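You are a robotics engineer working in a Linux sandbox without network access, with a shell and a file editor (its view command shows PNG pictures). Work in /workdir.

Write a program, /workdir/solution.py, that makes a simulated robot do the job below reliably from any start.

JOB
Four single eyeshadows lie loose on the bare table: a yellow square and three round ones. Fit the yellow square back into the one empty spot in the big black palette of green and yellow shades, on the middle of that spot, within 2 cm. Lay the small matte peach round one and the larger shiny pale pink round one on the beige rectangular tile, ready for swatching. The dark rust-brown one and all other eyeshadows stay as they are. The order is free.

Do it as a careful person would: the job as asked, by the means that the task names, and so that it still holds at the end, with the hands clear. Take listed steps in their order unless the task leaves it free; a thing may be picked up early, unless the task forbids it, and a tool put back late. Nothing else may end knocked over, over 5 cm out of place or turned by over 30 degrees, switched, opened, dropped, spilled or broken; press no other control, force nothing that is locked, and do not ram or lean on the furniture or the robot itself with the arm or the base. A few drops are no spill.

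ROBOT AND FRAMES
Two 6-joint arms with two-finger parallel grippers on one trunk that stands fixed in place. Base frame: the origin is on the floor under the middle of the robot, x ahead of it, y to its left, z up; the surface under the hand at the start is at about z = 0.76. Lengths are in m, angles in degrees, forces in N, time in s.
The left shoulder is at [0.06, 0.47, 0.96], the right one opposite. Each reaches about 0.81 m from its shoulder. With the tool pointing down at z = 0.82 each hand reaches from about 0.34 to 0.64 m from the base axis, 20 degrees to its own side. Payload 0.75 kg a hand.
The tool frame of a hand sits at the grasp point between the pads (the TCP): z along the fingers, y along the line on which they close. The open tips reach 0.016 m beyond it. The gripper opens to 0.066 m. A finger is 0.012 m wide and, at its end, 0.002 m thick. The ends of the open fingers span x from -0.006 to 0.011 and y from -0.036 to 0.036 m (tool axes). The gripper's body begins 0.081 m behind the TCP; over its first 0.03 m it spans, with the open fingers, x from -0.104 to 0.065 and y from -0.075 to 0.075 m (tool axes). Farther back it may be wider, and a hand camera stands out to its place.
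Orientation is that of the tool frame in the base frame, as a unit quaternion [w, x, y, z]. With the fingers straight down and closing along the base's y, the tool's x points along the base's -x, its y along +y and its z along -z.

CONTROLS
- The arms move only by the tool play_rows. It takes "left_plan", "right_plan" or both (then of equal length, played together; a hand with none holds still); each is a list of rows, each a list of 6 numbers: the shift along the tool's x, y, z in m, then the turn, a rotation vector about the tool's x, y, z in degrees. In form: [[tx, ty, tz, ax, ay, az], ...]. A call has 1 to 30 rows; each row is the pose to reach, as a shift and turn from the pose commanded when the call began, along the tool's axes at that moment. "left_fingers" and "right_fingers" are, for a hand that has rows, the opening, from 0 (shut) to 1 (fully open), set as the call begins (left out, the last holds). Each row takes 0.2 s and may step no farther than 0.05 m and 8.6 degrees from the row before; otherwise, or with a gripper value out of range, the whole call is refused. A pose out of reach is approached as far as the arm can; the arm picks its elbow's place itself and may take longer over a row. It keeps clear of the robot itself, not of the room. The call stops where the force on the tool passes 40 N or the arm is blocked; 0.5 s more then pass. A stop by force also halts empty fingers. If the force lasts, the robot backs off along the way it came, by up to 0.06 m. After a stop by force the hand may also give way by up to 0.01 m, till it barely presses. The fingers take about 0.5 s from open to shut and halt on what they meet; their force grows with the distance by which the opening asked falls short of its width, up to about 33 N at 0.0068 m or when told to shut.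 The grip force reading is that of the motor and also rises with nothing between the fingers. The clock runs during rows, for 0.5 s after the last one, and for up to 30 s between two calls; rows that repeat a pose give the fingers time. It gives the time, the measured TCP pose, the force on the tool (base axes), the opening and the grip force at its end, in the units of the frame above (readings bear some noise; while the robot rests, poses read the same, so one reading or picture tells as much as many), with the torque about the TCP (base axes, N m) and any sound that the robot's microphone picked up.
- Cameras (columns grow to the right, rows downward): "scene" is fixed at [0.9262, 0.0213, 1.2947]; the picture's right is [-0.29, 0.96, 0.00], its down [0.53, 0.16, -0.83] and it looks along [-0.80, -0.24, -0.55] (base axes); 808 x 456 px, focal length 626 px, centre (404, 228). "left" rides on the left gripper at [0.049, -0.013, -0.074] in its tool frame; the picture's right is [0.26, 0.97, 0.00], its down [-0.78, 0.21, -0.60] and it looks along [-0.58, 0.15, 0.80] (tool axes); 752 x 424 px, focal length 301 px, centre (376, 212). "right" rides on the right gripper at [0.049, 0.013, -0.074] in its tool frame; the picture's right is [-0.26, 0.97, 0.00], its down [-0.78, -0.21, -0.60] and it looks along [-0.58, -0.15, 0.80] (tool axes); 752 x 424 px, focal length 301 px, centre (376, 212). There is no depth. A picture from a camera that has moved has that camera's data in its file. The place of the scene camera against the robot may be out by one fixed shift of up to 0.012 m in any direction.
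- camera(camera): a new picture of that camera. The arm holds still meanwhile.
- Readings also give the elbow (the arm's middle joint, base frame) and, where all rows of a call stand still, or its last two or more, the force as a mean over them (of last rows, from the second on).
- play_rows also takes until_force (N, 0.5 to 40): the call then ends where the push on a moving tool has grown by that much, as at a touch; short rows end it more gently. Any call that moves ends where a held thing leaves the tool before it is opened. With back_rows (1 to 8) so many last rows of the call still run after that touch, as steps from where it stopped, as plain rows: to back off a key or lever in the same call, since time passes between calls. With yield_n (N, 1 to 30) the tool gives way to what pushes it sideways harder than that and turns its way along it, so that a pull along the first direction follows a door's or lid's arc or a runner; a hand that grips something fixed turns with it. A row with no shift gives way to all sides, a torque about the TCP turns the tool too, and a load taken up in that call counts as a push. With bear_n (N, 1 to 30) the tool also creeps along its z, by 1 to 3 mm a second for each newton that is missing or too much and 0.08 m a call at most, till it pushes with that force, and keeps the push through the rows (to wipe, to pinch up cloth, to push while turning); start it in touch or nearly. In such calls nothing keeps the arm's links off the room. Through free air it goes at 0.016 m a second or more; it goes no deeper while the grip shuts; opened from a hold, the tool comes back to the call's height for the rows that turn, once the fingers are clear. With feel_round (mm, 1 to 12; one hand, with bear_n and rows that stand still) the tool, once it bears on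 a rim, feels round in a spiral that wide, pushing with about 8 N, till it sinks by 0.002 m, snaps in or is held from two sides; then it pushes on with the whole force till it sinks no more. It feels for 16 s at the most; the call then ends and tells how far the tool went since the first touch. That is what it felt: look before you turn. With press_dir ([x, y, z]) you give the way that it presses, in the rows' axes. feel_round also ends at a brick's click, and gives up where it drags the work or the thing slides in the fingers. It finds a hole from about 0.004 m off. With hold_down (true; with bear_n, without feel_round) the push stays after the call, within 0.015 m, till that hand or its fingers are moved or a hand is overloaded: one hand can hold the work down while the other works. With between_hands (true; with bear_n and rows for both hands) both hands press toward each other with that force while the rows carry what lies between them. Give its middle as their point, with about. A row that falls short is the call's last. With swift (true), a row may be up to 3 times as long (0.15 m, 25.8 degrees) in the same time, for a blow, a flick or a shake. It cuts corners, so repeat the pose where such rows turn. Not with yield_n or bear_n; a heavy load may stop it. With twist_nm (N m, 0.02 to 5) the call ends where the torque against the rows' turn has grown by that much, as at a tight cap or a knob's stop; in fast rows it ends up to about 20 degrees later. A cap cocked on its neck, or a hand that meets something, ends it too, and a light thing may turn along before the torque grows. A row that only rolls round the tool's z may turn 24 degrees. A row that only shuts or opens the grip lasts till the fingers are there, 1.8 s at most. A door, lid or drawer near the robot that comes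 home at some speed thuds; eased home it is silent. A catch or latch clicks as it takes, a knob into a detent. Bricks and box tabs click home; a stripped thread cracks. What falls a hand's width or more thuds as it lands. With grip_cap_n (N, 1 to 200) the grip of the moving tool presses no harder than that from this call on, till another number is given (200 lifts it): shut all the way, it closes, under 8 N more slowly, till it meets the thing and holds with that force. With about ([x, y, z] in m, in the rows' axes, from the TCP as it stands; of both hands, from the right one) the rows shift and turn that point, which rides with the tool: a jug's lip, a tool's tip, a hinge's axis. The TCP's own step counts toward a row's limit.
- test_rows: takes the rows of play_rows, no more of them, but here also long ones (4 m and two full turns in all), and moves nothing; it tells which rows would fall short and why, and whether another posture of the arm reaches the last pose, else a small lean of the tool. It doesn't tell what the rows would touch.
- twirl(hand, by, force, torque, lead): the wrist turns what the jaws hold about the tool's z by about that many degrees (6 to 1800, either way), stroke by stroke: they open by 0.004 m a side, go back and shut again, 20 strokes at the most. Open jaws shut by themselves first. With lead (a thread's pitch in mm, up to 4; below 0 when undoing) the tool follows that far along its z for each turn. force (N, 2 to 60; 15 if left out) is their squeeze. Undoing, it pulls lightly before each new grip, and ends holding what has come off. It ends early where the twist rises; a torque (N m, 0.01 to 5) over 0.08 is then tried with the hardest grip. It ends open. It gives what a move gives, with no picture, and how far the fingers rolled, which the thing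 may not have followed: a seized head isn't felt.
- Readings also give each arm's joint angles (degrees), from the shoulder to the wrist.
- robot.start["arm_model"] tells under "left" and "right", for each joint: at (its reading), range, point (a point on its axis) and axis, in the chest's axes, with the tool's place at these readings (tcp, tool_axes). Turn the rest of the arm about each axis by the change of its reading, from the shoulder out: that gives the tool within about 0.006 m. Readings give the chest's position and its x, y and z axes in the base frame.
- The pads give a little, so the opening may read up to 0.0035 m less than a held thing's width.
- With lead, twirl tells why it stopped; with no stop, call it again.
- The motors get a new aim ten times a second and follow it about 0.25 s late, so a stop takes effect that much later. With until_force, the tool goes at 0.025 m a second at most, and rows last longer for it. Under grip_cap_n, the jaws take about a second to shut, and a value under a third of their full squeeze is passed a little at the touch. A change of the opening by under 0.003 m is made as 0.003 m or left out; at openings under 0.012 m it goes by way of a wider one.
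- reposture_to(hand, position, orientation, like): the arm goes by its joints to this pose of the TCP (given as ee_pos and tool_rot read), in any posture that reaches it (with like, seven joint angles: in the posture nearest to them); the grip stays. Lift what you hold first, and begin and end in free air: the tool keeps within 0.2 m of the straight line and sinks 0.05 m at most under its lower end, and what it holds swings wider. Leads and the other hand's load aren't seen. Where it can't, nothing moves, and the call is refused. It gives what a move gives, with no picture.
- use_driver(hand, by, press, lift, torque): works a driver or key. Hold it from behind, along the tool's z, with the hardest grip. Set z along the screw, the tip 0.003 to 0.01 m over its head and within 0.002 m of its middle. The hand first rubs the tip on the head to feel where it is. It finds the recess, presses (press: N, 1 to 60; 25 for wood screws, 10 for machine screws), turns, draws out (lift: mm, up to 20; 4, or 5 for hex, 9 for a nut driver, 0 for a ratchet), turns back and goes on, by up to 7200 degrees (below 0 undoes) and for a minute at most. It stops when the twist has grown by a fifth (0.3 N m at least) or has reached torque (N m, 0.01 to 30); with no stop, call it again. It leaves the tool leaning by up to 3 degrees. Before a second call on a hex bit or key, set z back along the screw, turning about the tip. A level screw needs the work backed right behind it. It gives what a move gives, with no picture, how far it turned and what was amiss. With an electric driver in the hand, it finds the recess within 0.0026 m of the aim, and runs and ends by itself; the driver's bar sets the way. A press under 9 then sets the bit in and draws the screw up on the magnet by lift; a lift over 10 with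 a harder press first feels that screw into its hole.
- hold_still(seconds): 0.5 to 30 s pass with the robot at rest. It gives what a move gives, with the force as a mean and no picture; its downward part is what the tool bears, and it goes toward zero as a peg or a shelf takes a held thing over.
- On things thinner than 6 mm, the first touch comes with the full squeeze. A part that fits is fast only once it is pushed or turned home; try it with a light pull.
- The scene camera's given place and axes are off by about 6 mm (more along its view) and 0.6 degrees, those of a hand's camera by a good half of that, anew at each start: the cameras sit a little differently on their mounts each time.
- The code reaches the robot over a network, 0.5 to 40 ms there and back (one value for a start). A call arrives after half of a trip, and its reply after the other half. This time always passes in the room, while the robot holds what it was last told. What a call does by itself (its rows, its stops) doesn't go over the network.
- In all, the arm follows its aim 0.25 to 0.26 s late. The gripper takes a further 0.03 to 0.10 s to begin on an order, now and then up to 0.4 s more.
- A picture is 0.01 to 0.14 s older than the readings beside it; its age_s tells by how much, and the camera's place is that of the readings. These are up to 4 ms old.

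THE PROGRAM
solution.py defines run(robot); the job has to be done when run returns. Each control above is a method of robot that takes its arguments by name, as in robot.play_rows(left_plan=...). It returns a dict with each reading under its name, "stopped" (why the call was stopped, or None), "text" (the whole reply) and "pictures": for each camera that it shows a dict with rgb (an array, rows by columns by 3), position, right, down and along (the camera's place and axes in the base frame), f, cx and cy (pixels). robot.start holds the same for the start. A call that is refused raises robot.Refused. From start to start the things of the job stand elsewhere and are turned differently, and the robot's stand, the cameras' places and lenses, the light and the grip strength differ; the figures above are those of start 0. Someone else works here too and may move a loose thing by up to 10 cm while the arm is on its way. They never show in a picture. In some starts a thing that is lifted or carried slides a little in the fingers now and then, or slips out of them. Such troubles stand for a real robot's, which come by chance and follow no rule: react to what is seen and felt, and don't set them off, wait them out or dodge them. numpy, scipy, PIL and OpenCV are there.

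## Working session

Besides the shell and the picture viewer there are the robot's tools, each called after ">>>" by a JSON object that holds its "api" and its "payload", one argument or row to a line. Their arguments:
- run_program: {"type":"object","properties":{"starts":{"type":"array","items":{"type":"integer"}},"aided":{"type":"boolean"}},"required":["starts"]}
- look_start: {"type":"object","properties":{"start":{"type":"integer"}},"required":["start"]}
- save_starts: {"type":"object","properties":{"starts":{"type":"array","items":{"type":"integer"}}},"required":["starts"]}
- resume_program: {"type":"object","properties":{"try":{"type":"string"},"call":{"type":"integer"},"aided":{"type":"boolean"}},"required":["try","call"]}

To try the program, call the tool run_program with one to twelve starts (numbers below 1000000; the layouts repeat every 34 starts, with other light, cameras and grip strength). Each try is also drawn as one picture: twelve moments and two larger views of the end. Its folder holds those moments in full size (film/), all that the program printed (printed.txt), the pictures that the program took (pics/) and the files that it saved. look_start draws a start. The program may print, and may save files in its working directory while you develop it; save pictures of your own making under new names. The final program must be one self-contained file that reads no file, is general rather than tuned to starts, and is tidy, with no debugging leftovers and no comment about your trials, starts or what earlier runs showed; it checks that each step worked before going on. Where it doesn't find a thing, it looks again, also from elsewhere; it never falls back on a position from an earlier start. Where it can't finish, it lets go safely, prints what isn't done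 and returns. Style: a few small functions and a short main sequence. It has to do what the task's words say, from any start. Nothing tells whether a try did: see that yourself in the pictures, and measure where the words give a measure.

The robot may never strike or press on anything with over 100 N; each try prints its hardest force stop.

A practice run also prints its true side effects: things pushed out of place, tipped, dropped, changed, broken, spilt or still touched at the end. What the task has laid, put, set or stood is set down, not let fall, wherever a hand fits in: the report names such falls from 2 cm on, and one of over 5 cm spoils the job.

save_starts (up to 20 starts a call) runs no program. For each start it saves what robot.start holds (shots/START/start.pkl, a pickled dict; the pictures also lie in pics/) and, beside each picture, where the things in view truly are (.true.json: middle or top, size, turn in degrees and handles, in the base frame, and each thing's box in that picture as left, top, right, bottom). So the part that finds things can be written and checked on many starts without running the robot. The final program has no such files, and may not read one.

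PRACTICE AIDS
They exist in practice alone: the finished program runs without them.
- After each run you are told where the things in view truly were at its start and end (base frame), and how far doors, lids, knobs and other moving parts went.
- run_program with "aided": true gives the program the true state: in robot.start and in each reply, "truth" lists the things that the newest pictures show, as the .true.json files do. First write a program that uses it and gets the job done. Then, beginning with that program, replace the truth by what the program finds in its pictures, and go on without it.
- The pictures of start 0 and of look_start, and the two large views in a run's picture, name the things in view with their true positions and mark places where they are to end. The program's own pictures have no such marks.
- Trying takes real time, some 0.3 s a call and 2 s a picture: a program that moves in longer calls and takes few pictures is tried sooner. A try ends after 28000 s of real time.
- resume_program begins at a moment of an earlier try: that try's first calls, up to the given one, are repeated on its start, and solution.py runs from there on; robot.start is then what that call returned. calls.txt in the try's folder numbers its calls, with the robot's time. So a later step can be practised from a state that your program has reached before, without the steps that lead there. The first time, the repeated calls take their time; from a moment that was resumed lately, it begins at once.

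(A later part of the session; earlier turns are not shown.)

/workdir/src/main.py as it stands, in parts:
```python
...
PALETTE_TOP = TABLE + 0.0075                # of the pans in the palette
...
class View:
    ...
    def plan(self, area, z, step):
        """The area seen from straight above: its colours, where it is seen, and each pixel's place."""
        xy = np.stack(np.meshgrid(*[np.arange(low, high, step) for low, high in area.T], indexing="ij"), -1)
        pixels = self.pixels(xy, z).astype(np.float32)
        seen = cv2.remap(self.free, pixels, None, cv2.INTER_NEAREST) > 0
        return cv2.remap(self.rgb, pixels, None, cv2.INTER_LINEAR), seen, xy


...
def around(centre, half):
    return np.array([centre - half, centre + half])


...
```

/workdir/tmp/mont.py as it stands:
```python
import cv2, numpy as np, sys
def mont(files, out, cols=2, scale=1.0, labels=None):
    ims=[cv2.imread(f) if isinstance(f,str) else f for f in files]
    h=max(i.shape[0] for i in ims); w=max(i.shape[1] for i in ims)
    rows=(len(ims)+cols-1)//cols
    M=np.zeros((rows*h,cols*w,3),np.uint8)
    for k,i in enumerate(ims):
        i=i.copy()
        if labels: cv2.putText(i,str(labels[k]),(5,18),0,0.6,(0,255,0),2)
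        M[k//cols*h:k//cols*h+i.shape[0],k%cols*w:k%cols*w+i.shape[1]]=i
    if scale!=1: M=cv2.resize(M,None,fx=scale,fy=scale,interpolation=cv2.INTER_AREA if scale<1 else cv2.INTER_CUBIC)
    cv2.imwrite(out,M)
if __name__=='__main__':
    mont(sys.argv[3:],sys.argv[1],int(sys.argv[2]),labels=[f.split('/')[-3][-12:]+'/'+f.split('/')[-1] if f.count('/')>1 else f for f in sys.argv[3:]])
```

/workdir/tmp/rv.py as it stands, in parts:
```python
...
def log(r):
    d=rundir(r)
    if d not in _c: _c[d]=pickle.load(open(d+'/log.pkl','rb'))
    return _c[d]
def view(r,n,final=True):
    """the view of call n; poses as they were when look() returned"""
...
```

View /workdir/tmp/a.png

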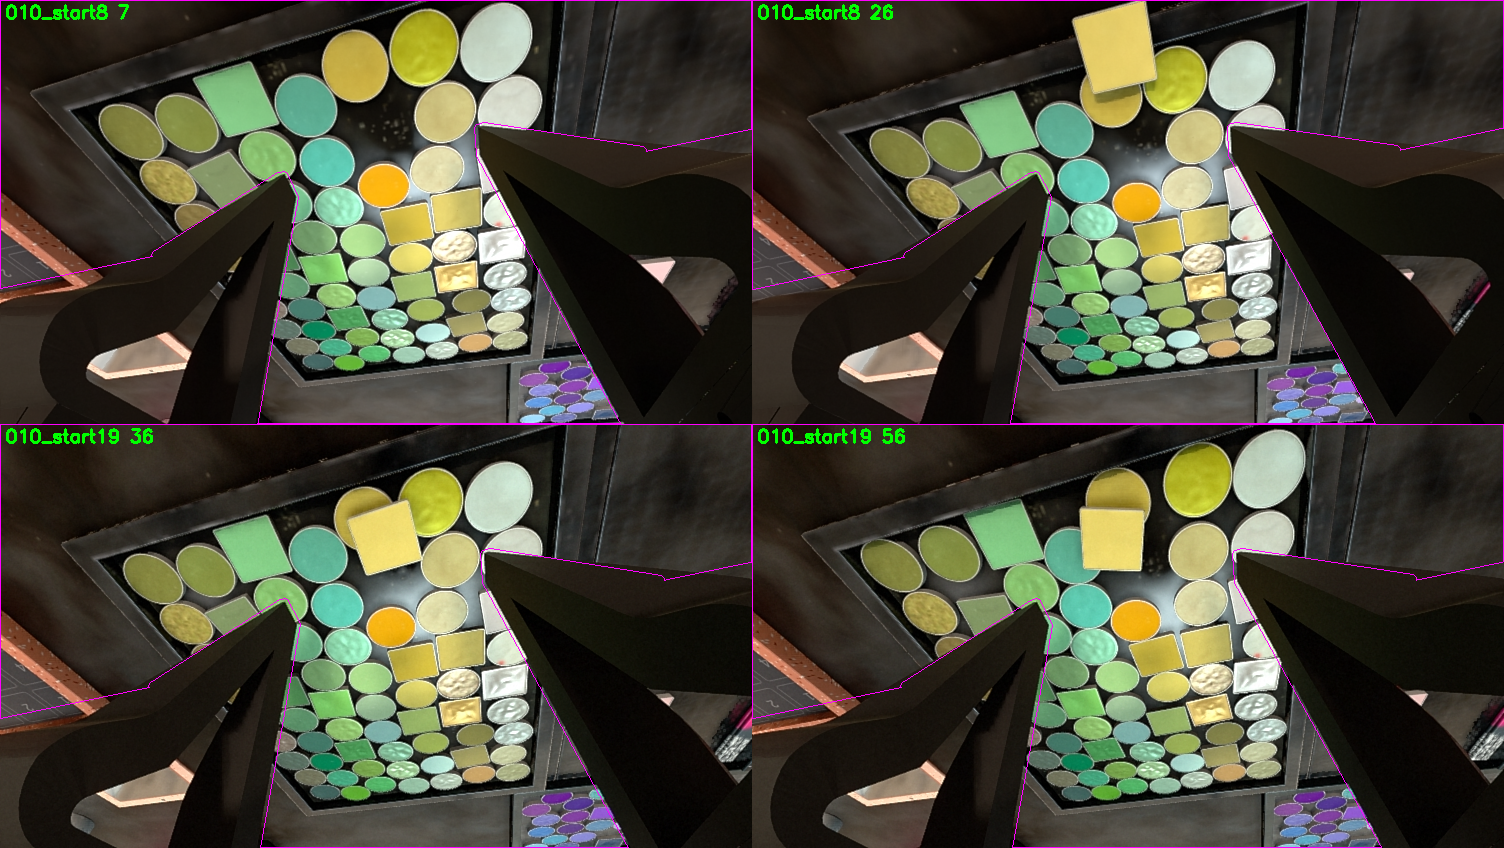

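```bash
cd /workdir; ls runs/010_start19 | head -20; cat > tmp/q.py <<'E'
from rv import *
r='010_start19'
L=log(r)
prev={}
for e in L:
    if e[0]!='note' and e[3].get('truth'):
        for t in e[3]['truth']:
            c=t.get('centre'); 
            if c and prev.get(t['name']) not in (None,(c,t.get('yaw'))): print(e[1],t['name'],prev[t['name']],'->',c,t.get('yaw'))
            if c: prev[t['name']]=(c,t.get('yaw'))
print(len(prev)); print(list(prev))
ims=[]
for n in (36,47,56):
    v=view(r,n); rgb,seen,xy=v.plan(around(np.array([0.54,-0.29]),0.075),PALETTE_TOP,0.0003); ims.append(rgb.astype(np.uint8)[::-1,::-1,::-1].copy())
mont(ims,'/workdir/tmp/a.png',3)
E
cd tmp; python q.py
```

```text
calls.txt
film
film.png
log.pkl
log.txt
pics
printed.txt
solution.py
4 round jade satin eyeshadow ([0.513, -0.323, 0.766], -90.0) -> [0.54, -0.323, 0.766] -90.0
5 round jade satin eyeshadow ([0.54, -0.323, 0.766], -90.0) -> [0.513, -0.323, 0.766] -90.0
5 round jade satin eyeshadow ([0.513, -0.323, 0.766], -90.0) -> [0.54, -0.323, 0.766] -90.0
6 round jade satin eyeshadow ([0.54, -0.323, 0.766], -90.0) -> [0.513, -0.323, 0.766] -90.0
7 round jade satin eyeshadow ([0.513, -0.323, 0.766], -90.0) -> [0.54, -0.323, 0.766] -90.0
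7 round jade satin eyeshadow ([0.54, -0.323, 0.766], -90.0) -> [0.513, -0.323, 0.766] -90.0
8 round jade satin eyeshadow ([0.513, -0.323, 0.766], -90.0) -> [0.54, -0.323, 0.766] -90.0
9 round jade satin eyeshadow ([0.54, -0.323, 0.766], -90.0) -> [0.513, -0.323, 0.766] -90.0
9 round jade satin eyeshadow ([0.513, -0.323, 0.766], -90.0) -> [0.54, -0.323, 0.766] -90.0
10 square light lemon matte eyeshadow ([0.404, -0.248, 0.762], 163.0) -> [0.436, -0.193, 0.762] 163.0
10 round jade satin eyeshadow ([0.54, -0.323, 0.766], -90.0) -> [0.513, -0.323, 0.766] -90.0
10 round jade satin eyeshadow ([0.513, -0.323, 0.766], -90.0) -> [0.54, -0.323, 0.766] -90.0
11 round jade satin eyeshadow ([0.54, -0.323, 0.766], -90.0) -> [0.513, -0.323, 0.766] -90.0
11 round jade satin eyeshadow ([0.513, -0.323, 0.766], -90.0) -> [0.54, -0.323, 0.766] -90.0
12 square light lemon matte eyeshadow ([0.436, -0.193, 0.762], 163.0) -> [0.445, -0.177, 0.762] 162.0
12 round jade satin eyeshadow ([0.54, -0.323, 0.766], -90.0) -> [0.513, -0.323, 0.766] -90.0
12 round jade satin eyeshadow ([0.513, -0.323, 0.766], -90.0) -> [0.54, -0.323, 0.766] -90.0
15 round jade satin eyeshadow ([0.54, -0.323, 0.766], -90.0) -> [0.513, -0.323, 0.766] -90.0
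15 round jade satin eyeshadow ([0.513, -0.323, 0.766], -90.0) -> [0.54, -0.323, 0.766] -90.0
16 round jade satin eyeshadow ([0.54, -0.323, 0.766], -90.0) -> [0.513, -0.323, 0.766] -90.0
16 round jade satin eyeshadow ([0.513, -0.323, 0.766], -90.0) -> [0.54, -0.323, 0.766] -90.0
17 round jade satin eyeshadow ([0.54, -0.323, 0.766], -90.0) -> [0.513, -0.323, 0.766] -90.0
18 round jade satin eyeshadow ([0.513, -0.323, 0.766], -90.0) -> [0.54, -0.323, 0.766] -90.0
18 round jade satin eyeshadow ([0.54, -0.323, 0.766], -90.0) -> [0.513, -0.323, 0.766] -90.0
27 square light lemon matte eyeshadow ([0.445, -0.177, 0.762], 162.0) -> [0.446, -0.178, 0.762] 162.0
28 square light lemon matte eyeshadow ([0.446, -0.178, 0.762], 162.0) -> [0.447, -0.177, 0.787] 162.0
29 square light lemon matte eyeshadow ([0.447, -0.177, 0.787], 162.0) -> [0.428, -0.277, 0.791] 127.0
29 round jade satin eyeshadow ([0.513, -0.323, 0.766], -90.0) -> [0.54, -0.323, 0.766] -90.0
30 square light lemon matte eyeshadow ([0.428, -0.277, 0.791], 127.0) -> [0.512, -0.292, 0.79] 93.0
30 round jade satin eyeshadow ([0.54, -0.323, 0.766], -90.0) -> [0.513, -0.323, 0.766] -90.0
30 round jade satin eyeshadow ([0.513, -0.323, 0.766], -90.0) -> [0.54, -0.323, 0.766] -90.0
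31 square light lemon matte eyeshadow ([0.512, -0.292, 0.79], 93.0) -> [0.512, -0.292, 0.769] 93.0
31 round jade satin eyeshadow ([0.54, -0.323, 0.766], -90.0) -> [0.513, -0.323, 0.766] -90.0
31 round jade satin eyeshadow ([0.513, -0.323, 0.766], -90.0) -> [0.54, -0.323, 0.766] -90.0
32 round jade satin eyeshadow ([0.54, -0.323, 0.766], -90.0) -> [0.513, -0.323, 0.766] -90.0
32 round jade satin eyeshadow ([0.513, -0.323, 0.766], -90.0) -> [0.54, -0.323, 0.766] -90.0
35 round jade satin eyeshadow ([0.54, -0.323, 0.766], -90.0) -> [0.513, -0.323, 0.766] -90.0
35 round jade satin eyeshadow ([0.513, -0.323, 0.766], -90.0) -> [0.54, -0.323, 0.766] -90.0
36 round jade satin eyeshadow ([0.54, -0.323, 0.766], -90.0) -> [0.513, -0.323, 0.766] -90.0
36 round jade satin eyeshadow ([0.513, -0.323, 0.766], -90.0) -> [0.54, -0.323, 0.766] -90.0
37 round jade satin eyeshadow ([0.54, -0.323, 0.766], -90.0) -> [0.513, -0.323, 0.766] -90.0
37 round jade satin eyeshadow ([0.513, -0.323, 0.766], -90.0) -> [0.54, -0.323, 0.766] -90.0
38 round jade satin eyeshadow ([0.54, -0.323, 0.766], -90.0) -> [0.513, -0.323, 0.766] -90.0
38 round jade satin eyeshadow ([0.513, -0.323, 0.766], -90.0) -> [0.54, -0.323, 0.766] -90.0
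39 round jade satin eyeshadow ([0.54, -0.323, 0.766], -90.0) -> [0.513, -0.323, 0.766] -90.0
39 round jade satin eyeshadow ([0.513, -0.323, 0.766], -90.0) -> [0.54, -0.323, 0.766] -90.0
40 round jade satin eyeshadow ([0.54, -0.323, 0.766], -90.0) -> [0.513, -0.323, 0.766] -90.0
40 round jade satin eyeshadow ([0.513, -0.323, 0.766], -90.0) -> [0.54, -0.323, 0.766] -90.0
41 round jade satin eyeshadow ([0.54, -0.323, 0.766], -90.0) -> [0.513, -0.323, 0.766] -90.0
41 round jade satin eyeshadow ([0.513, -0.323, 0.766], -90.0) -> [0.54, -0.323, 0.766] -90.0
42 round jade satin eyeshadow ([0.54, -0.323, 0.766], -90.0) -> [0.513, -0.323, 0.766] -90.0
42 round jade satin eyeshadow ([0.513, -0.323, 0.766], -90.0) -> [0.54, -0.323, 0.766] -90.0
43 round jade satin eyeshadow ([0.54, -0.323, 0.766], -90.0) -> [0.513, -0.323, 0.766] -90.0
43 round jade satin eyeshadow ([0.513, -0.323, 0.766], -90.0) -> [0.54, -0.323, 0.766] -90.0
44 round jade satin eyeshadow ([0.54, -0.323, 0.766], -90.0) -> [0.513, -0.323, 0.766] -90.0
44 round jade satin eyeshadow ([0.513, -0.323, 0.766], -90.0) -> [0.54, -0.323, 0.766] -90.0
45 round jade satin eyeshadow ([0.54, -0.323, 0.766], -90.0) -> [0.513, -0.323, 0.766] -90.0
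45 round jade satin eyeshadow ([0.513, -0.323, 0.766], -90.0) -> [0.54, -0.323, 0.766] -90.0
46 round jade satin eyeshadow ([0.54, -0.323, 0.766], -90.0) -> [0.513, -0.323, 0.766] -90.0
46 round jade satin eyeshadow ([0.513, -0.323, 0.766], -90.0) -> [0.54, -0.323, 0.766] -90.0
47 round jade satin eyeshadow ([0.54, -0.323, 0.766], -90.0) -> [0.513, -0.323, 0.766] -90.0
47 round jade satin eyeshadow ([0.513, -0.323, 0.766], -90.0) -> [0.54, -0.323, 0.766] -90.0
48 square light lemon matte eyeshadow ([0.512, -0.292, 0.769], 93.0) -> [0.512, -0.293, 0.769] 93.0
48 round mustard satin eyeshadow ([0.503, -0.299, 0.766], -90.0) -> [0.502, -0.297, 0.766] -90.0
48 round jade satin eyeshadow ([0.54, -0.323, 0.766], -90.0) -> [0.513, -0.321, 0.766] -87.0
48 round jade satin eyeshadow ([0.513, -0.321, 0.766], -87.0) -> [0.54, -0.324, 0.766] -90.0
48 round marigold matte eyeshadow ([0.559, -0.3, 0.766], -90.0) -> [0.559, -0.302, 0.766] -91.0
48 round sand satin eyeshadow ([0.556, -0.273, 0.766], -90.0) -> [0.556, -0.269, 0.766] -90.0
48 square fern green matte eyeshadow ([0.503, -0.35, 0.766], -90.0) -> [0.503, -0.347, 0.766] -88.0
49 square light lemon matte eyeshadow ([0.512, -0.293, 0.769], 93.0) -> [0.511, -0.294, 0.789] 93.0
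49 round mustard satin eyeshadow ([0.502, -0.297, 0.766], -90.0) -> [0.501, -0.295, 0.766] -89.0
49 round jade satin eyeshadow ([0.54, -0.324, 0.766], -90.0) -> [0.518, -0.321, 0.766] -105.0
49 round chartreuse shimmer eyeshadow ([0.503, -0.272, 0.766], -90.0) -> [0.501, -0.263, 0.766] -79.0
49 round jade satin eyeshadow ([0.518, -0.321, 0.766], -105.0) -> [0.544, -0.324, 0.766] -87.0
49 round marigold matte eyeshadow ([0.559, -0.302, 0.766], -91.0) -> [0.558, -0.302, 0.766] -92.0
49 round sand satin eyeshadow ([0.556, -0.269, 0.766], -90.0) -> [0.556, -0.268, 0.766] -90.0
49 round leaf green satin eyeshadow ([0.53, -0.35, 0.766], -90.0) -> [0.528, -0.346, 0.766] -86.0
49 square fern green matte eyeshadow ([0.503, -0.347, 0.766], -88.0) -> [0.502, -0.346, 0.766] -92.0
49 round light sage satin eyeshadow ([0.534, -0.24, 0.766], -90.0) -> [0.532, -0.239, 0.766] -90.0
49 round dusty ice mint satin eyeshadow ([0.508, -0.245, 0.766], -90.0) -> [0.504, -0.237, 0.766] -93.0
50 square light lemon matte eyeshadow ([0.511, -0.294, 0.789], 93.0) -> [0.514, -0.301, 0.788] 74.0
50 round jade satin eyeshadow ([0.544, -0.324, 0.766], -87.0) -> [0.518, -0.321, 0.766] -105.0
50 round jade satin eyeshadow ([0.518, -0.321, 0.766], -105.0) -> [0.544, -0.324, 0.766] -87.0
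50 round sea green shimmer eyeshadow ([0.566, -0.326, 0.766], -90.0) -> [0.569, -0.328, 0.766] -87.0
51 square light lemon matte eyeshadow ([0.514, -0.301, 0.788], 74.0) -> [0.514, -0.301, 0.769] 74.0
51 round jade satin eyeshadow ([0.544, -0.324, 0.766], -87.0) -> [0.518, -0.321, 0.766] -105.0
51 round jade satin eyeshadow ([0.518, -0.321, 0.766], -105.0) -> [0.544, -0.324, 0.766] -87.0
52 round jade satin eyeshadow ([0.544, -0.324, 0.766], -87.0) -> [0.518, -0.321, 0.766] -105.0
52 round jade satin eyeshadow ([0.518, -0.321, 0.766], -105.0) -> [0.544, -0.324, 0.766] -87.0
53 round olive shimmer eyeshadow ([0.504, -0.403, 0.766], -90.0) -> [0.501, -0.403, 0.766] -91.0
53 round khaki glitter eyeshadow ([0.531, -0.404, 0.766], -90.0) -> [0.528, -0.402, 0.766] -88.0
53 round olive satin eyeshadow ([0.507, -0.377, 0.766], -90.0) -> [0.503, -0.374, 0.766] -91.0
53 round olive metallic eyeshadow ([0.557, -0.404, 0.766], -90.0) -> [0.556, -0.403, 0.766] -91.0
55 round jade satin eyeshadow ([0.544, -0.324, 0.766], -87.0) -> [0.518, -0.321, 0.766] -105.0
55 round jade satin eyeshadow ([0.518, -0.321, 0.766], -105.0) -> [0.544, -0.324, 0.766] -87.0
56 round jade satin eyeshadow ([0.544, -0.324, 0.766], -87.0) -> [0.518, -0.321, 0.766] -105.0
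56 round jade satin eyeshadow ([0.518, -0.321, 0.766], -105.0) -> [0.544, -0.324, 0.766] -87.0
57 round jade satin eyeshadow ([0.544, -0.324, 0.766], -87.0) -> [0.518, -0.321, 0.766] -105.0
57 round jade satin eyeshadow ([0.518, -0.321, 0.766], -105.0) -> [0.544, -0.324, 0.766] -87.0
60 round jade satin eyeshadow ([0.544, -0.324, 0.766], -87.0) -> [0.518, -0.321, 0.766] -105.0
60 round jade satin eyeshadow ([0.518, -0.321, 0.766], -105.0) -> [0.544, -0.324, 0.766] -87.0
61 round jade satin eyeshadow ([0.544, -0.324, 0.766], -87.0) -> [0.518, -0.321, 0.766] -105.0
61 round jade satin eyeshadow ([0.518, -0.321, 0.766], -105.0) -> [0.544, -0.324, 0.766] -87.0
62 round jade satin eyeshadow ([0.544, -0.324, 0.766], -87.0) -> [0.518, -0.321, 0.766] -105.0
62 round jade satin eyeshadow ([0.518, -0.321, 0.766], -105.0) -> [0.544, -0.324, 0.766] -87.0
65 round jade satin eyeshadow ([0.544, -0.324, 0.766], -87.0) -> [0.518, -0.321, 0.766] -105.0
65 round jade satin eyeshadow ([0.518, -0.321, 0.766], -105.0) -> [0.544, -0.324, 0.766] -87.0
66 round jade satin eyeshadow ([0.544, -0.324, 0.766], -87.0) -> [0.518, -0.321, 0.766] -105.0
66 round jade satin eyeshadow ([0.518, -0.321, 0.766], -105.0) -> [0.544, -0.324, 0.766] -87.0
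67 round jade satin eyeshadow ([0.544, -0.324, 0.766], -87.0) -> [0.518, -0.321, 0.766] -105.0
67 round jade satin eyeshadow ([0.518, -0.321, 0.766], -105.0) -> [0.544, -0.324, 0.766] -87.0
70 round jade satin eyeshadow ([0.544, -0.324, 0.766], -87.0) -> [0.518, -0.321, 0.766] -105.0
70 round jade satin eyeshadow ([0.518, -0.321, 0.766], -105.0) -> [0.544, -0.324, 0.766] -87.0
71 round jade satin eyeshadow ([0.544, -0.324, 0.766], -87.0) -> [0.518, -0.321, 0.766] -105.0
71 round jade satin eyeshadow ([0.518, -0.321, 0.766], -105.0) -> [0.544, -0.324, 0.766] -87.0
72 round jade satin eyeshadow ([0.544, -0.324, 0.766], -87.0) -> [0.518, -0.321, 0.766] -105.0
72 round jade satin eyeshadow ([0.518, -0.321, 0.766], -105.0) -> [0.544, -0.324, 0.766] -87.0
75 round jade satin eyeshadow ([0.544, -0.324, 0.766], -87.0) -> [0.518, -0.321, 0.766] -105.0
75 round jade satin eyeshadow ([0.518, -0.321, 0.766], -105.0) -> [0.544, -0.324, 0.766] -87.0
76 round jade satin eyeshadow ([0.544, -0.324, 0.766], -87.0) -> [0.518, -0.321, 0.766] -105.0
76 round jade satin eyeshadow ([0.518, -0.321, 0.766], -105.0) -> [0.544, -0.324, 0.766] -87.0
77 round jade satin eyeshadow ([0.544, -0.324, 0.766], -87.0) -> [0.518, -0.321, 0.766] -105.0
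77 round jade satin eyeshadow ([0.518, -0.321, 0.766], -105.0) -> [0.544, -0.324, 0.766] -87.0
80 round jade satin eyeshadow ([0.544, -0.324, 0.766], -87.0) -> [0.518, -0.321, 0.766] -105.0
80 round jade satin eyeshadow ([0.518, -0.321, 0.766], -105.0) -> [0.544, -0.324, 0.766] -87.0
81 round jade satin eyeshadow ([0.544, -0.324, 0.766], -87.0) -> [0.518, -0.321, 0.766] -105.0
81 round jade satin eyeshadow ([0.518, -0.321, 0.766], -105.0) -> [0.544, -0.324, 0.766] -87.0
82 round jade satin eyeshadow ([0.544, -0.324, 0.766], -87.0) -> [0.518, -0.321, 0.766] -105.0
82 round jade satin eyeshadow ([0.518, -0.321, 0.766], -105.0) -> [0.544, -0.324, 0.766] -87.0
85 round jade satin eyeshadow ([0.544, -0.324, 0.766], -87.0) -> [0.518, -0.321, 0.766] -105.0
85 round jade satin eyeshadow ([0.518, -0.321, 0.766], -105.0) -> [0.544, -0.324, 0.766] -87.0
86 round jade satin eyeshadow ([0.544, -0.324, 0.766], -87.0) -> [0.518, -0.321, 0.766] -105.0
86 round jade satin eyeshadow ([0.518, -0.321, 0.766], -105.0) -> [0.544, -0.324, 0.766] -87.0
87 round jade satin eyeshadow ([0.544, -0.324, 0.766], -87.0) -> [0.518, -0.321, 0.766] -105.0
87 round jade satin eyeshadow ([0.518, -0.321, 0.766], -105.0) -> [0.544, -0.324, 0.766] -87.0
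44
['square light lemon matte eyeshadow', 'round peach matte eyeshadow', 'swatch tile', 'round salmon metallic eyeshadow', 'round dusty rust matte eyeshadow', 'round scarlet matte eyeshadow', 'square brick satin eyeshadow', 'round apricot matte eyeshadow', 'round apricot satin eyeshadow', 'square dusty raspberry satin eyeshadow', 'square rosewood shimmer eyeshadow', 'round brick satin eyeshadow', 'lifter stand', 'square apricot matte eyeshadow', 'round deep watermelon pink matte eyeshadow', 'recipe board', 'rubber stamp', 'face cloth', 'nine-pan palette', 'shader brush', 'kitchen scale', 'round olive shimmer eyeshadow', 'nine-pan palette spine', 'blending brush', 'round khaki glitter eyeshadow', 'kitchen scale tare button', 'round mustard satin eyeshadow', 'round jade satin eyeshadow', 'round chartreuse shimmer eyeshadow', 'round dusty butter satin eyeshadow', 'round marigold matte eyeshadow', 'square fern green matte eyeshadow', 'round dusty ice mint satin eyeshadow', 'round sand satin eyeshadow', 'round leaf green satin eyeshadow', 'round light sage satin eyeshadow', 'round sea green shimmer eyeshadow', 'square mustard matte eyeshadow', 'square deep ivory satin eyeshadow', 'round olive satin eyeshadow', 'mixing dish', 'round olive metallic eyeshadow', 'round ivory satin eyeshadow', 'round fern green satin eyeshadow']
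```

View /workdir/tmp/a.png

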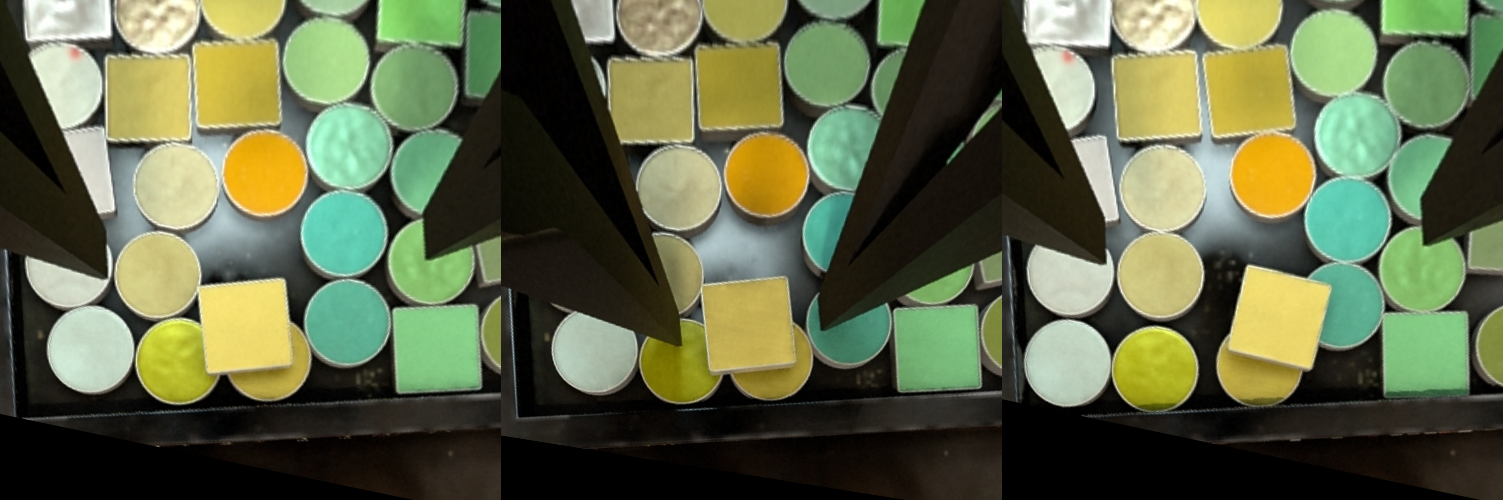

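```bash
cd /workdir; sed -n 44,50p runs/010_start19/calls.txt | cut -c1-200; cat > solution.py <<'E'
import numpy as np
def run(robot):
    def show(r, tag):
        print(tag, r["right_ee_pos"], r["right_width"], [(t["name"][6:12], t["centre"]) for t in r.get("truth") or [] if any(k in t["name"] for k in ("lemon", "chartreuse", "round sand", "marigold"))])
    show(robot.start, "start")
    show(robot.play_rows(right_plan=[[0, 0, -0.0045, 0, 0, 0]] * 3), "up")
    show(robot.play_rows(right_plan=[[0] * 6] * 5, right_fingers=0, grip_cap_n=15), "shut")
    show(robot.play_rows(right_plan=[[0, 0, -0.02, 0, 0, 0]] * 2), "rise")
E
```

```text
44 67.3 s play_rows
45 68.2 s play_rows
46 69.1 s play_rows
47 69.1 s camera
48 71.7 s play_rows
49 72.6 s play_rows
50 74.3 s play_rows
```

>>> {"api": "resume_program", "payload": {
  "try": "010_start19",
  "call": 47,
  "aided": true
}}

```text
start 19: the program ran to its end; ended at 73 s after 3 calls; force stops 0; side effects: pan picked is still touched; picture: runs/011_start19/film.png
truly, at the start (base frame, m): square light lemon matte eyeshadow middle [0.404, -0.248, 0.762], turned 163.0 degrees; gap among the yellow eyeshadows top [0.531, -0.3, 0.764], turned -90.0 degrees; round peach matte eyeshadow middle [0.3, 0.038, 0.762], turned 146.0 degrees; swatch tile middle [0.311, -0.093, 0.763], turned 61.0 degrees; round salmon metallic eyeshadow middle [0.405, -0.383, 0.762], turned -175.0 degrees; round dusty rust matte eyeshadow middle [0.31, -0.21, 0.762], turned -90.0 degrees; round scarlet matte eyeshadow middle [0.521, -0.024, 0.779], turned -90.0 degrees; square brick satin eyeshadow middle [0.521, -0.05, 0.776], turned -91.0 degrees; round apricot matte eyeshadow middle [0.527, 0.005, 0.782], turned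 -90.0 degrees; round apricot satin eyeshadow middle [0.523, 0.034, 0.785], turned -90.0 degrees; square dusty raspberry satin eyeshadow middle [0.524, 0.07, 0.788], turned -90.0 degrees; square rosewood shimmer eyeshadow middle [0.549, -0.025, 0.779], turned -91.0 degrees; round brick satin eyeshadow middle [0.547, -0.052, 0.776], turned -90.0 degrees; square apricot matte eyeshadow middle [0.557, 0.001, 0.782], turned -91.0 degrees; round deep watermelon pink matte eyeshadow middle [0.557, 0.035, 0.785], turned -90.0 degrees; round burgundy metallic eyeshadow middle [0.551, 0.07, 0.788], turned -90.0 degrees
truly, at the end (base frame, m): square light lemon matte eyeshadow middle [0.505, -0.296, 0.775], turned 93.0 degrees; gap among the yellow eyeshadows top [0.531, -0.3, 0.764], turned -90.0 degrees; round peach matte eyeshadow middle [0.3, 0.038, 0.762], turned 146.0 degrees; swatch tile middle [0.311, -0.093, 0.763], turned 61.0 degrees; round salmon metallic eyeshadow middle [0.405, -0.383, 0.762], turned -175.0 degrees; round mustard satin eyeshadow middle [0.503, -0.299, 0.766], turned -90.0 degrees; round chartreuse shimmer eyeshadow middle [0.503, -0.272, 0.766], turned -90.0 degrees; round jade satin eyeshadow middle [0.513, -0.323, 0.766], turned -90.0 degrees; round dusty butter satin eyeshadow middle [0.53, -0.267, 0.766], turned -90.0 degrees; round jade satin eyeshadow middle [0.54, -0.323, 0.766], turned -90.0 degrees; round marigold matte eyeshadow middle [0.559, -0.3, 0.766], turned -90.0 degrees; round dusty ice mint satin eyeshadow middle [0.508, -0.245, 0.766], turned -90.0 degrees; round sand satin eyeshadow middle [0.556, -0.273, 0.766], turned -90.0 degrees; square fern green matte eyeshadow middle [0.503, -0.35, 0.766], turned -90.0 degrees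; round leaf green satin eyeshadow middle [0.53, -0.35, 0.766], turned -90.0 degrees; round light sage satin eyeshadow middle [0.534, -0.24, 0.766], turned -90.0 degrees
truly, parts that move: nine-pan palette spine turns from 0 (shut) to 90 (open) degrees: -0 at the start, -0 to -0 on the way, -0 at the end
start [0.5174, -0.2881, 0.7845] 0.0419 [(' light', [0.512, -0.292, 0.769]), ('chartr', [0.503, -0.272, 0.766]), ('marigo', [0.559, -0.3, 0.766]), ('sand s', [0.556, -0.273, 0.766])]
up [0.5167, -0.2883, 0.7843] 0.0419 [(' light', [0.512, -0.292, 0.769]), ('chartr', [0.503, -0.272, 0.766]), ('marigo', [0.559, -0.3, 0.766]), ('sand s', [0.556, -0.273, 0.766])]
shut [0.515, -0.2889, 0.7842] 0.025 [(' light', [0.511, -0.294, 0.769]), ('chartr', [0.503, -0.272, 0.766]), ('marigo', [0.559, -0.3, 0.766]), ('sand s', [0.556, -0.273, 0.766])]
rise [0.5097, -0.2912, 0.7893] 0.025 [(' light', [0.505, -0.296, 0.775]), ('chartr', [0.503, -0.272, 0.766]), ('marigo', [0.559, -0.3, 0.766]), ('sand s', [0.556, -0.273, 0.766])]
```

```bash
cd /workdir/tmp; cat > q.py <<'E'
from rv import *
import glob
L=log('010_start19')
for e in L:
    if e[0]!='note' and 41<=e[1]<=50: print(e[1],e[0],e[3]['right_ee_pos'],e[3]['right_width'],e[3]['right_ft_force'],e[3]['right_joint angles'], np.array(e[2].get('right_plan',[[0]]))[-1])
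print()
for d in sorted(glob.glob('/workdir/runs/00[789]_start*')):
    L=[e for e in log(d) if e[0]!='note']
    out=[]
    for a,b in zip(L,L[1:]):
        for s in ('left','right'):
            if b[2].get(s+'_fingers')==0: out.append(np.round(1e3*(np.array(b[3][s+'_ee_pos'])-a[3][s+'_ee_pos']),1).tolist())
    print(d[-12:],out)
E
python q.py
```

```text
Traceback (most recent call last):
  File "/workdir/tmp/q.py", line 5, in <module>
    if e[0]!='note' and 41<=e[1]<=50: print(e[1],e[0],e[3]['right_ee_pos'],e[3]['right_width'],e[3]['right_ft_force'],e[3]['right_joint angles'], np.array(e[2].get('right_plan',[[0]]))[-1])
                                                      ~~~~^^^^^^^^^^^^^^^^
KeyError: 'right_ee_pos'
```

```bash
cd /workdir/tmp; sed -i "s/if e\[0\]!='note' and 41/if e[0]=='play_rows' and 41/; s/L=\[e for e in log(d) if e\[0\]!='note'\]/L=[e for e in log(d) if e[0]=='play_rows']/" q.py; python q.py
```

```text
42 play_rows [0.516, -0.2871, 0.7858] 0.0419 [3.4, 1.9, 6.2] [22.9, 39.2, 0.0, 85.2, -3.1, 53.3, 18.4] [ 0.0021  0.0019  0.0081 -0.2991  0.1831 -0.6486]
43 play_rows [0.5169, -0.2874, 0.7851] 0.0419 [-15.2, -7.4, 2.7] [22.9, 39.5, 0.0, 84.9, -3.4, 53.6, 19.1] [-0.0031  0.0017 -0.0021  0.3348 -0.1633  0.4245]
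44 play_rows [0.517, -0.2877, 0.7854] 0.0419 [-5.0, -1.5, 1.2] [22.9, 39.5, 0.0, 84.8, -3.6, 53.7, 19.1] [-0.0009 -0.0018 -0.0031 -0.3704 -0.644  -0.29  ]
45 play_rows [0.5173, -0.2877, 0.7853] 0.0419 [6.0, 2.5, 1.6] [22.8, 39.5, 0.0, 84.8, -3.3, 53.6, 18.8] [-0.0007 -0.0013 -0.0012 -0.1127 -0.0939  0.2326]
46 play_rows [0.5174, -0.2881, 0.7845] 0.0419 [4.6, 1.8, 2.7] [22.8, 39.5, 0.0, 85.0, -3.6, 53.2, 19.0] [ 0.0009  0.0013  0.0049  0.3472  0.36   -0.0538]
48 play_rows [0.5168, -0.288, 0.7839] 0.025 [-2.0, -0.2, 3.6] [22.9, 39.5, 0.0, 85.1, -3.7, 53.1, 19.2] [0. 0. 0. 0. 0. 0.]
49 play_rows [0.5166, -0.2898, 0.8033] 0.0252 [0.8, 0.7, -9.1] [22.7, 37.5, 0.0, 84.5, -3.5, 56.2, 18.8] [-0.0079 -0.0012 -0.0381 -0.7019 -1.6248  0.1453]
50 play_rows [0.519, -0.2981, 0.8022] 0.0252 [16.6, 7.6, -5.5] [21.6, 37.3, 0.0, 85.2, -3.3, 55.3, 36.2] [ 0.0018 -0.0106  0.0046  0.0071 -0.056  19.132 ]

s/007_start0 [[0.5, 2.5, -0.3], [0.0, 3.1, -0.2], [0.6, -0.1, 0.1]]
s/007_start1 [[0.6, 3.7, -0.4], [0.1, -0.1, 0.0], [1.4, -0.2, -0.1], [2.2, -0.3, 0.2]]
s/007_start3 [[2.7, -1.8, 0.1], [0.8, -1.6, 0.1], [4.9, -2.3, -0.1]]
s/007_start7 [[1.4, -0.1, 0.2], [-1.4, 0.2, -0.1], [2.6, -0.4, -0.1]]
s/008_start1 [[0.7, 4.7, -0.2], [0.2, 1.1, -0.1], [0.3, -0.2, 0.0]]
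/008_start11 [[-2.1, 3.8, -0.3], [-1.9, 4.2, -0.3], [-1.1, 5.5, -0.2], [-4.6, 3.8, -0.1], [2.4, 0.7, -0.2]]
/008_start12 [[0.7, 1.5, 0.0], [1.3, -3.3, 0.0], [1.5, 1.4, -0.1], [3.3, -1.9, 0.0]]
/008_start14 [[-0.9, 1.2, 0.1], [1.2, -0.1, 0.2], [3.9, 2.6, 0.0]]
/008_start22 [[-3.4, 2.3, -0.3], [-1.4, 1.6, -0.5], [0.5, 0.4, -0.1], [-6.5, 3.7, -0.2]]
s/008_start5 [[2.2, -1.5, 0.0], [1.3, 0.5, 0.1], [-2.7, 2.2, -0.2], [0.1, -0.5, -0.3]]
/009_start16 [[-0.2, 0.2, 0.1], [1.0, 0.8, -0.1], [5.5, -3.9, -0.2], [-0.1, 1.2, 0.2], [0.0, -0.1, -0.7], [1.7, -2.7, -0.6], [0.2, 0.3, -0.1]]
/009_start29 [[2.3, -2.4, -0.3], [1.1, 0.4, 0.2], [-1.2, -0.7, -1.4], [0.7, -1.1, 0.1], [-0.7, 0.6, -0.3], [-1.9, 4.2, 0.1], [-0.1, 1.2, 0.1], [2.5, -5.0, -0.2], [1.9, -1.3, 0.0], [-0.2, -0.3, -1.3], [1.4, 0.8, -0.3], [2.0, -0.7, 0.0], [1.3, -2.8, -0.2]]
s/009_start5 [[-2.3, 1.9, -0.2], [-0.4, 0.2, -0.3], [-0.4, 1.8, -0.2]]
```

```bash
cd /workdir; grep -h "seated" runs/00[789]*/log.txt | cut -c1-100; grep -h " held " runs/00[78]*/log.txt | cut -c1-150 | tail -30
```

```text
 26   32.3 seated [-0.6074 -0.551 ] -0.1225 -0.5806 0.0152
 28   35.5 seated [0.4048 0.5494] -0.2760 -0.8328 0.0174
 31   36.2 seated [-0.2489 -0.2302] 90.0071 -1.0286 0.0172
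 35   39.0 seated [0.7443 0.4835] -0.5795 -1.0852 0.0174
 28   35.2 seated [-0.1845  0.1602] -0.4886 -0.8516 0.0189
 71   93.7 seated [ 1.2896 -1.1995] 89.6746 0.0423 0.0261
 73   95.5 seated [ 1.5074 -1.2505] 89.5875 -0.3633 0.0262
 27   33.2 seated [-1.4575  0.3696] -0.3280 -0.9822 0.0228
 36   48.8 seated [-0.3112  0.4383] -0.0268 -0.8426 0.0127
 35   50.3 seated [-0.2869 -2.1912] 89.5609 -0.7033 0.0138
 38   42.6 seated [-0.0357  0.4552] 90.2986 -0.9907 0.0189
 24   42.0 seated [-22.3461  -3.9373] -1.9713 1.7337 0.0439
 26   39.7 seated [-22.4099  -2.536 ] 0.4536 2.3049 0.0628
 25   41.4 seated [-18.1637  -4.5157] 79.8120 1.2560 0.0387
 29   33.6 held [-1.4145  0.0808  3.5527] off [-0.9946 -0.0061] -0.0858 free 0.5008 h 2.2962
 31   34.9 held [-2.0368  0.0377  3.6126] off [0.5341 0.4986] -0.0577 free 0.9235 h 2.6451
 20   28.5 held [1.3106 0.0875 3.0627] off [-1.9499 -1.2877] -0.6194 free -0.4805 h 14.8766
 22   29.9 held [1.0844 0.1292 3.016 ] off [-0.2383 -0.7703] 0.1988 free 1.2967 h 5.2030
 24   31.1 held [ 0.8646 -0.0718  2.9432] off [-0.3504  0.0621] -0.2331 free 1.2384 h 1.4442
 48   63.5 STOP stopped in row 4 (right hand): the held thing left the tool; the commanded pose is now the measured one clock: 63.5 | left_ee_pos: [0.
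 48   63.5 SETBACK stopped in row 4 (right hand): the held thing left the tool; the commanded pose is now the measured one
 63   81.7 held [ 1.7206 -0.0671  2.8913] off [ 0.7571 -0.8867] 0.1083 free 0.7363 h 18.9909
 66   85.5 STOP stopped in row 2 (right hand): the held thing left the tool; the commanded pose is now the measured one clock: 85.5 | left_ee_pos: [0.
 19   26.5 held [-2.1641 -0.1078  3.6242] off [-5.3246  1.2529] 0.0771 free -3.6960 h 17.8403
 21   28.0 held [-2.1132 -0.0599  3.7572] off [1.9102 0.2444] 0.3077 free -0.3847 h 6.6773
 23   29.2 held [-2.7656 -0.2288  3.7526] off [-0.3878 -0.1815] -0.1202 free 1.1757 h 1.4266
 28   41.4 held [-0.8032 -0.1052  2.7669] off [-2.1471  0.6115] 0.5298 free -0.3557 h 18.4576
 30   43.0 held [-1.086  -0.3237  2.7928] off [1.2915 2.357 ] -0.3558 free -0.4836 h 7.5848
 32   44.4 held [-1.1338 -0.2862  2.9176] off [0.2227 0.7288] 0.2917 free 1.3444 h 2.0531
 27   43.1 held [ 0.8338 -0.3384  2.6681] off [-2.1006  0.4236] -0.4493 free -0.4028 h 16.8698
 29   44.8 held [ 0.6795 -0.3725  2.9332] off [2.4519 0.302 ] 0.1034 free -0.6262 h 7.2215
 31   46.2 held [ 0.4513 -0.4977  2.9835] off [-0.0432  0.4545] -0.1711 free 1.6209 h 1.6685
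 20   29.8 held [ 0.9536 -0.0419  2.6502] off [-1.8314 -0.1826] -0.1620 free -0.2176 h 17.4041
 22   31.4 held [ 0.5583 -0.043   3.1339] off [-1.1341  1.2198] 0.1710 free 0.4277 h 4.7581
 24   32.6 held [ 0.4794 -0.037   3.1558] off [-0.9099 -0.2506] 0.3645 free 0.7342 h 0.5785
 26   33.8 held [ 0.5232 -0.2437  3.2391] off [-0.4264  0.2879] -0.6493 free 1.1266 h 0.6220
 28   35.0 held [0.8137 0.1086 3.2562] off [-1.688  -0.4274] 0.3176 free -0.0371 h 1.2484
 30   36.2 held [ 0.8281 -0.2257  3.3315] off [-0.9301  0.0466] -0.0376 free 0.6772 h 2.1810
 32   37.4 held [ 0.567  -0.226   3.1133] off [0.6589 0.9027] -0.1717 free 0.5925 h 2.5357
 34   38.7 held [ 0.6768 -0.28    3.2968] off [-0.1613  0.4197] 0.2415 free 1.4434 h 2.2868
 54   67.5 STOP stopped in row 8 (right hand): the held thing left the tool; the commanded pose is now the measured one clock: 67.5 | left_ee_pos: [0.
 54   67.5 SETBACK stopped in row 8 (right hand): the held thing left the tool; the commanded pose is now the measured one
 71   91.9 STOP stopped in row 4 (right hand): the held thing left the tool; the commanded pose is now the measured one clock: 91.9 | left_ee_pos: [0.
 71   91.9 SETBACK stopped in row 4 (right hand): the held thing left the tool; the commanded pose is now the measured one
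```

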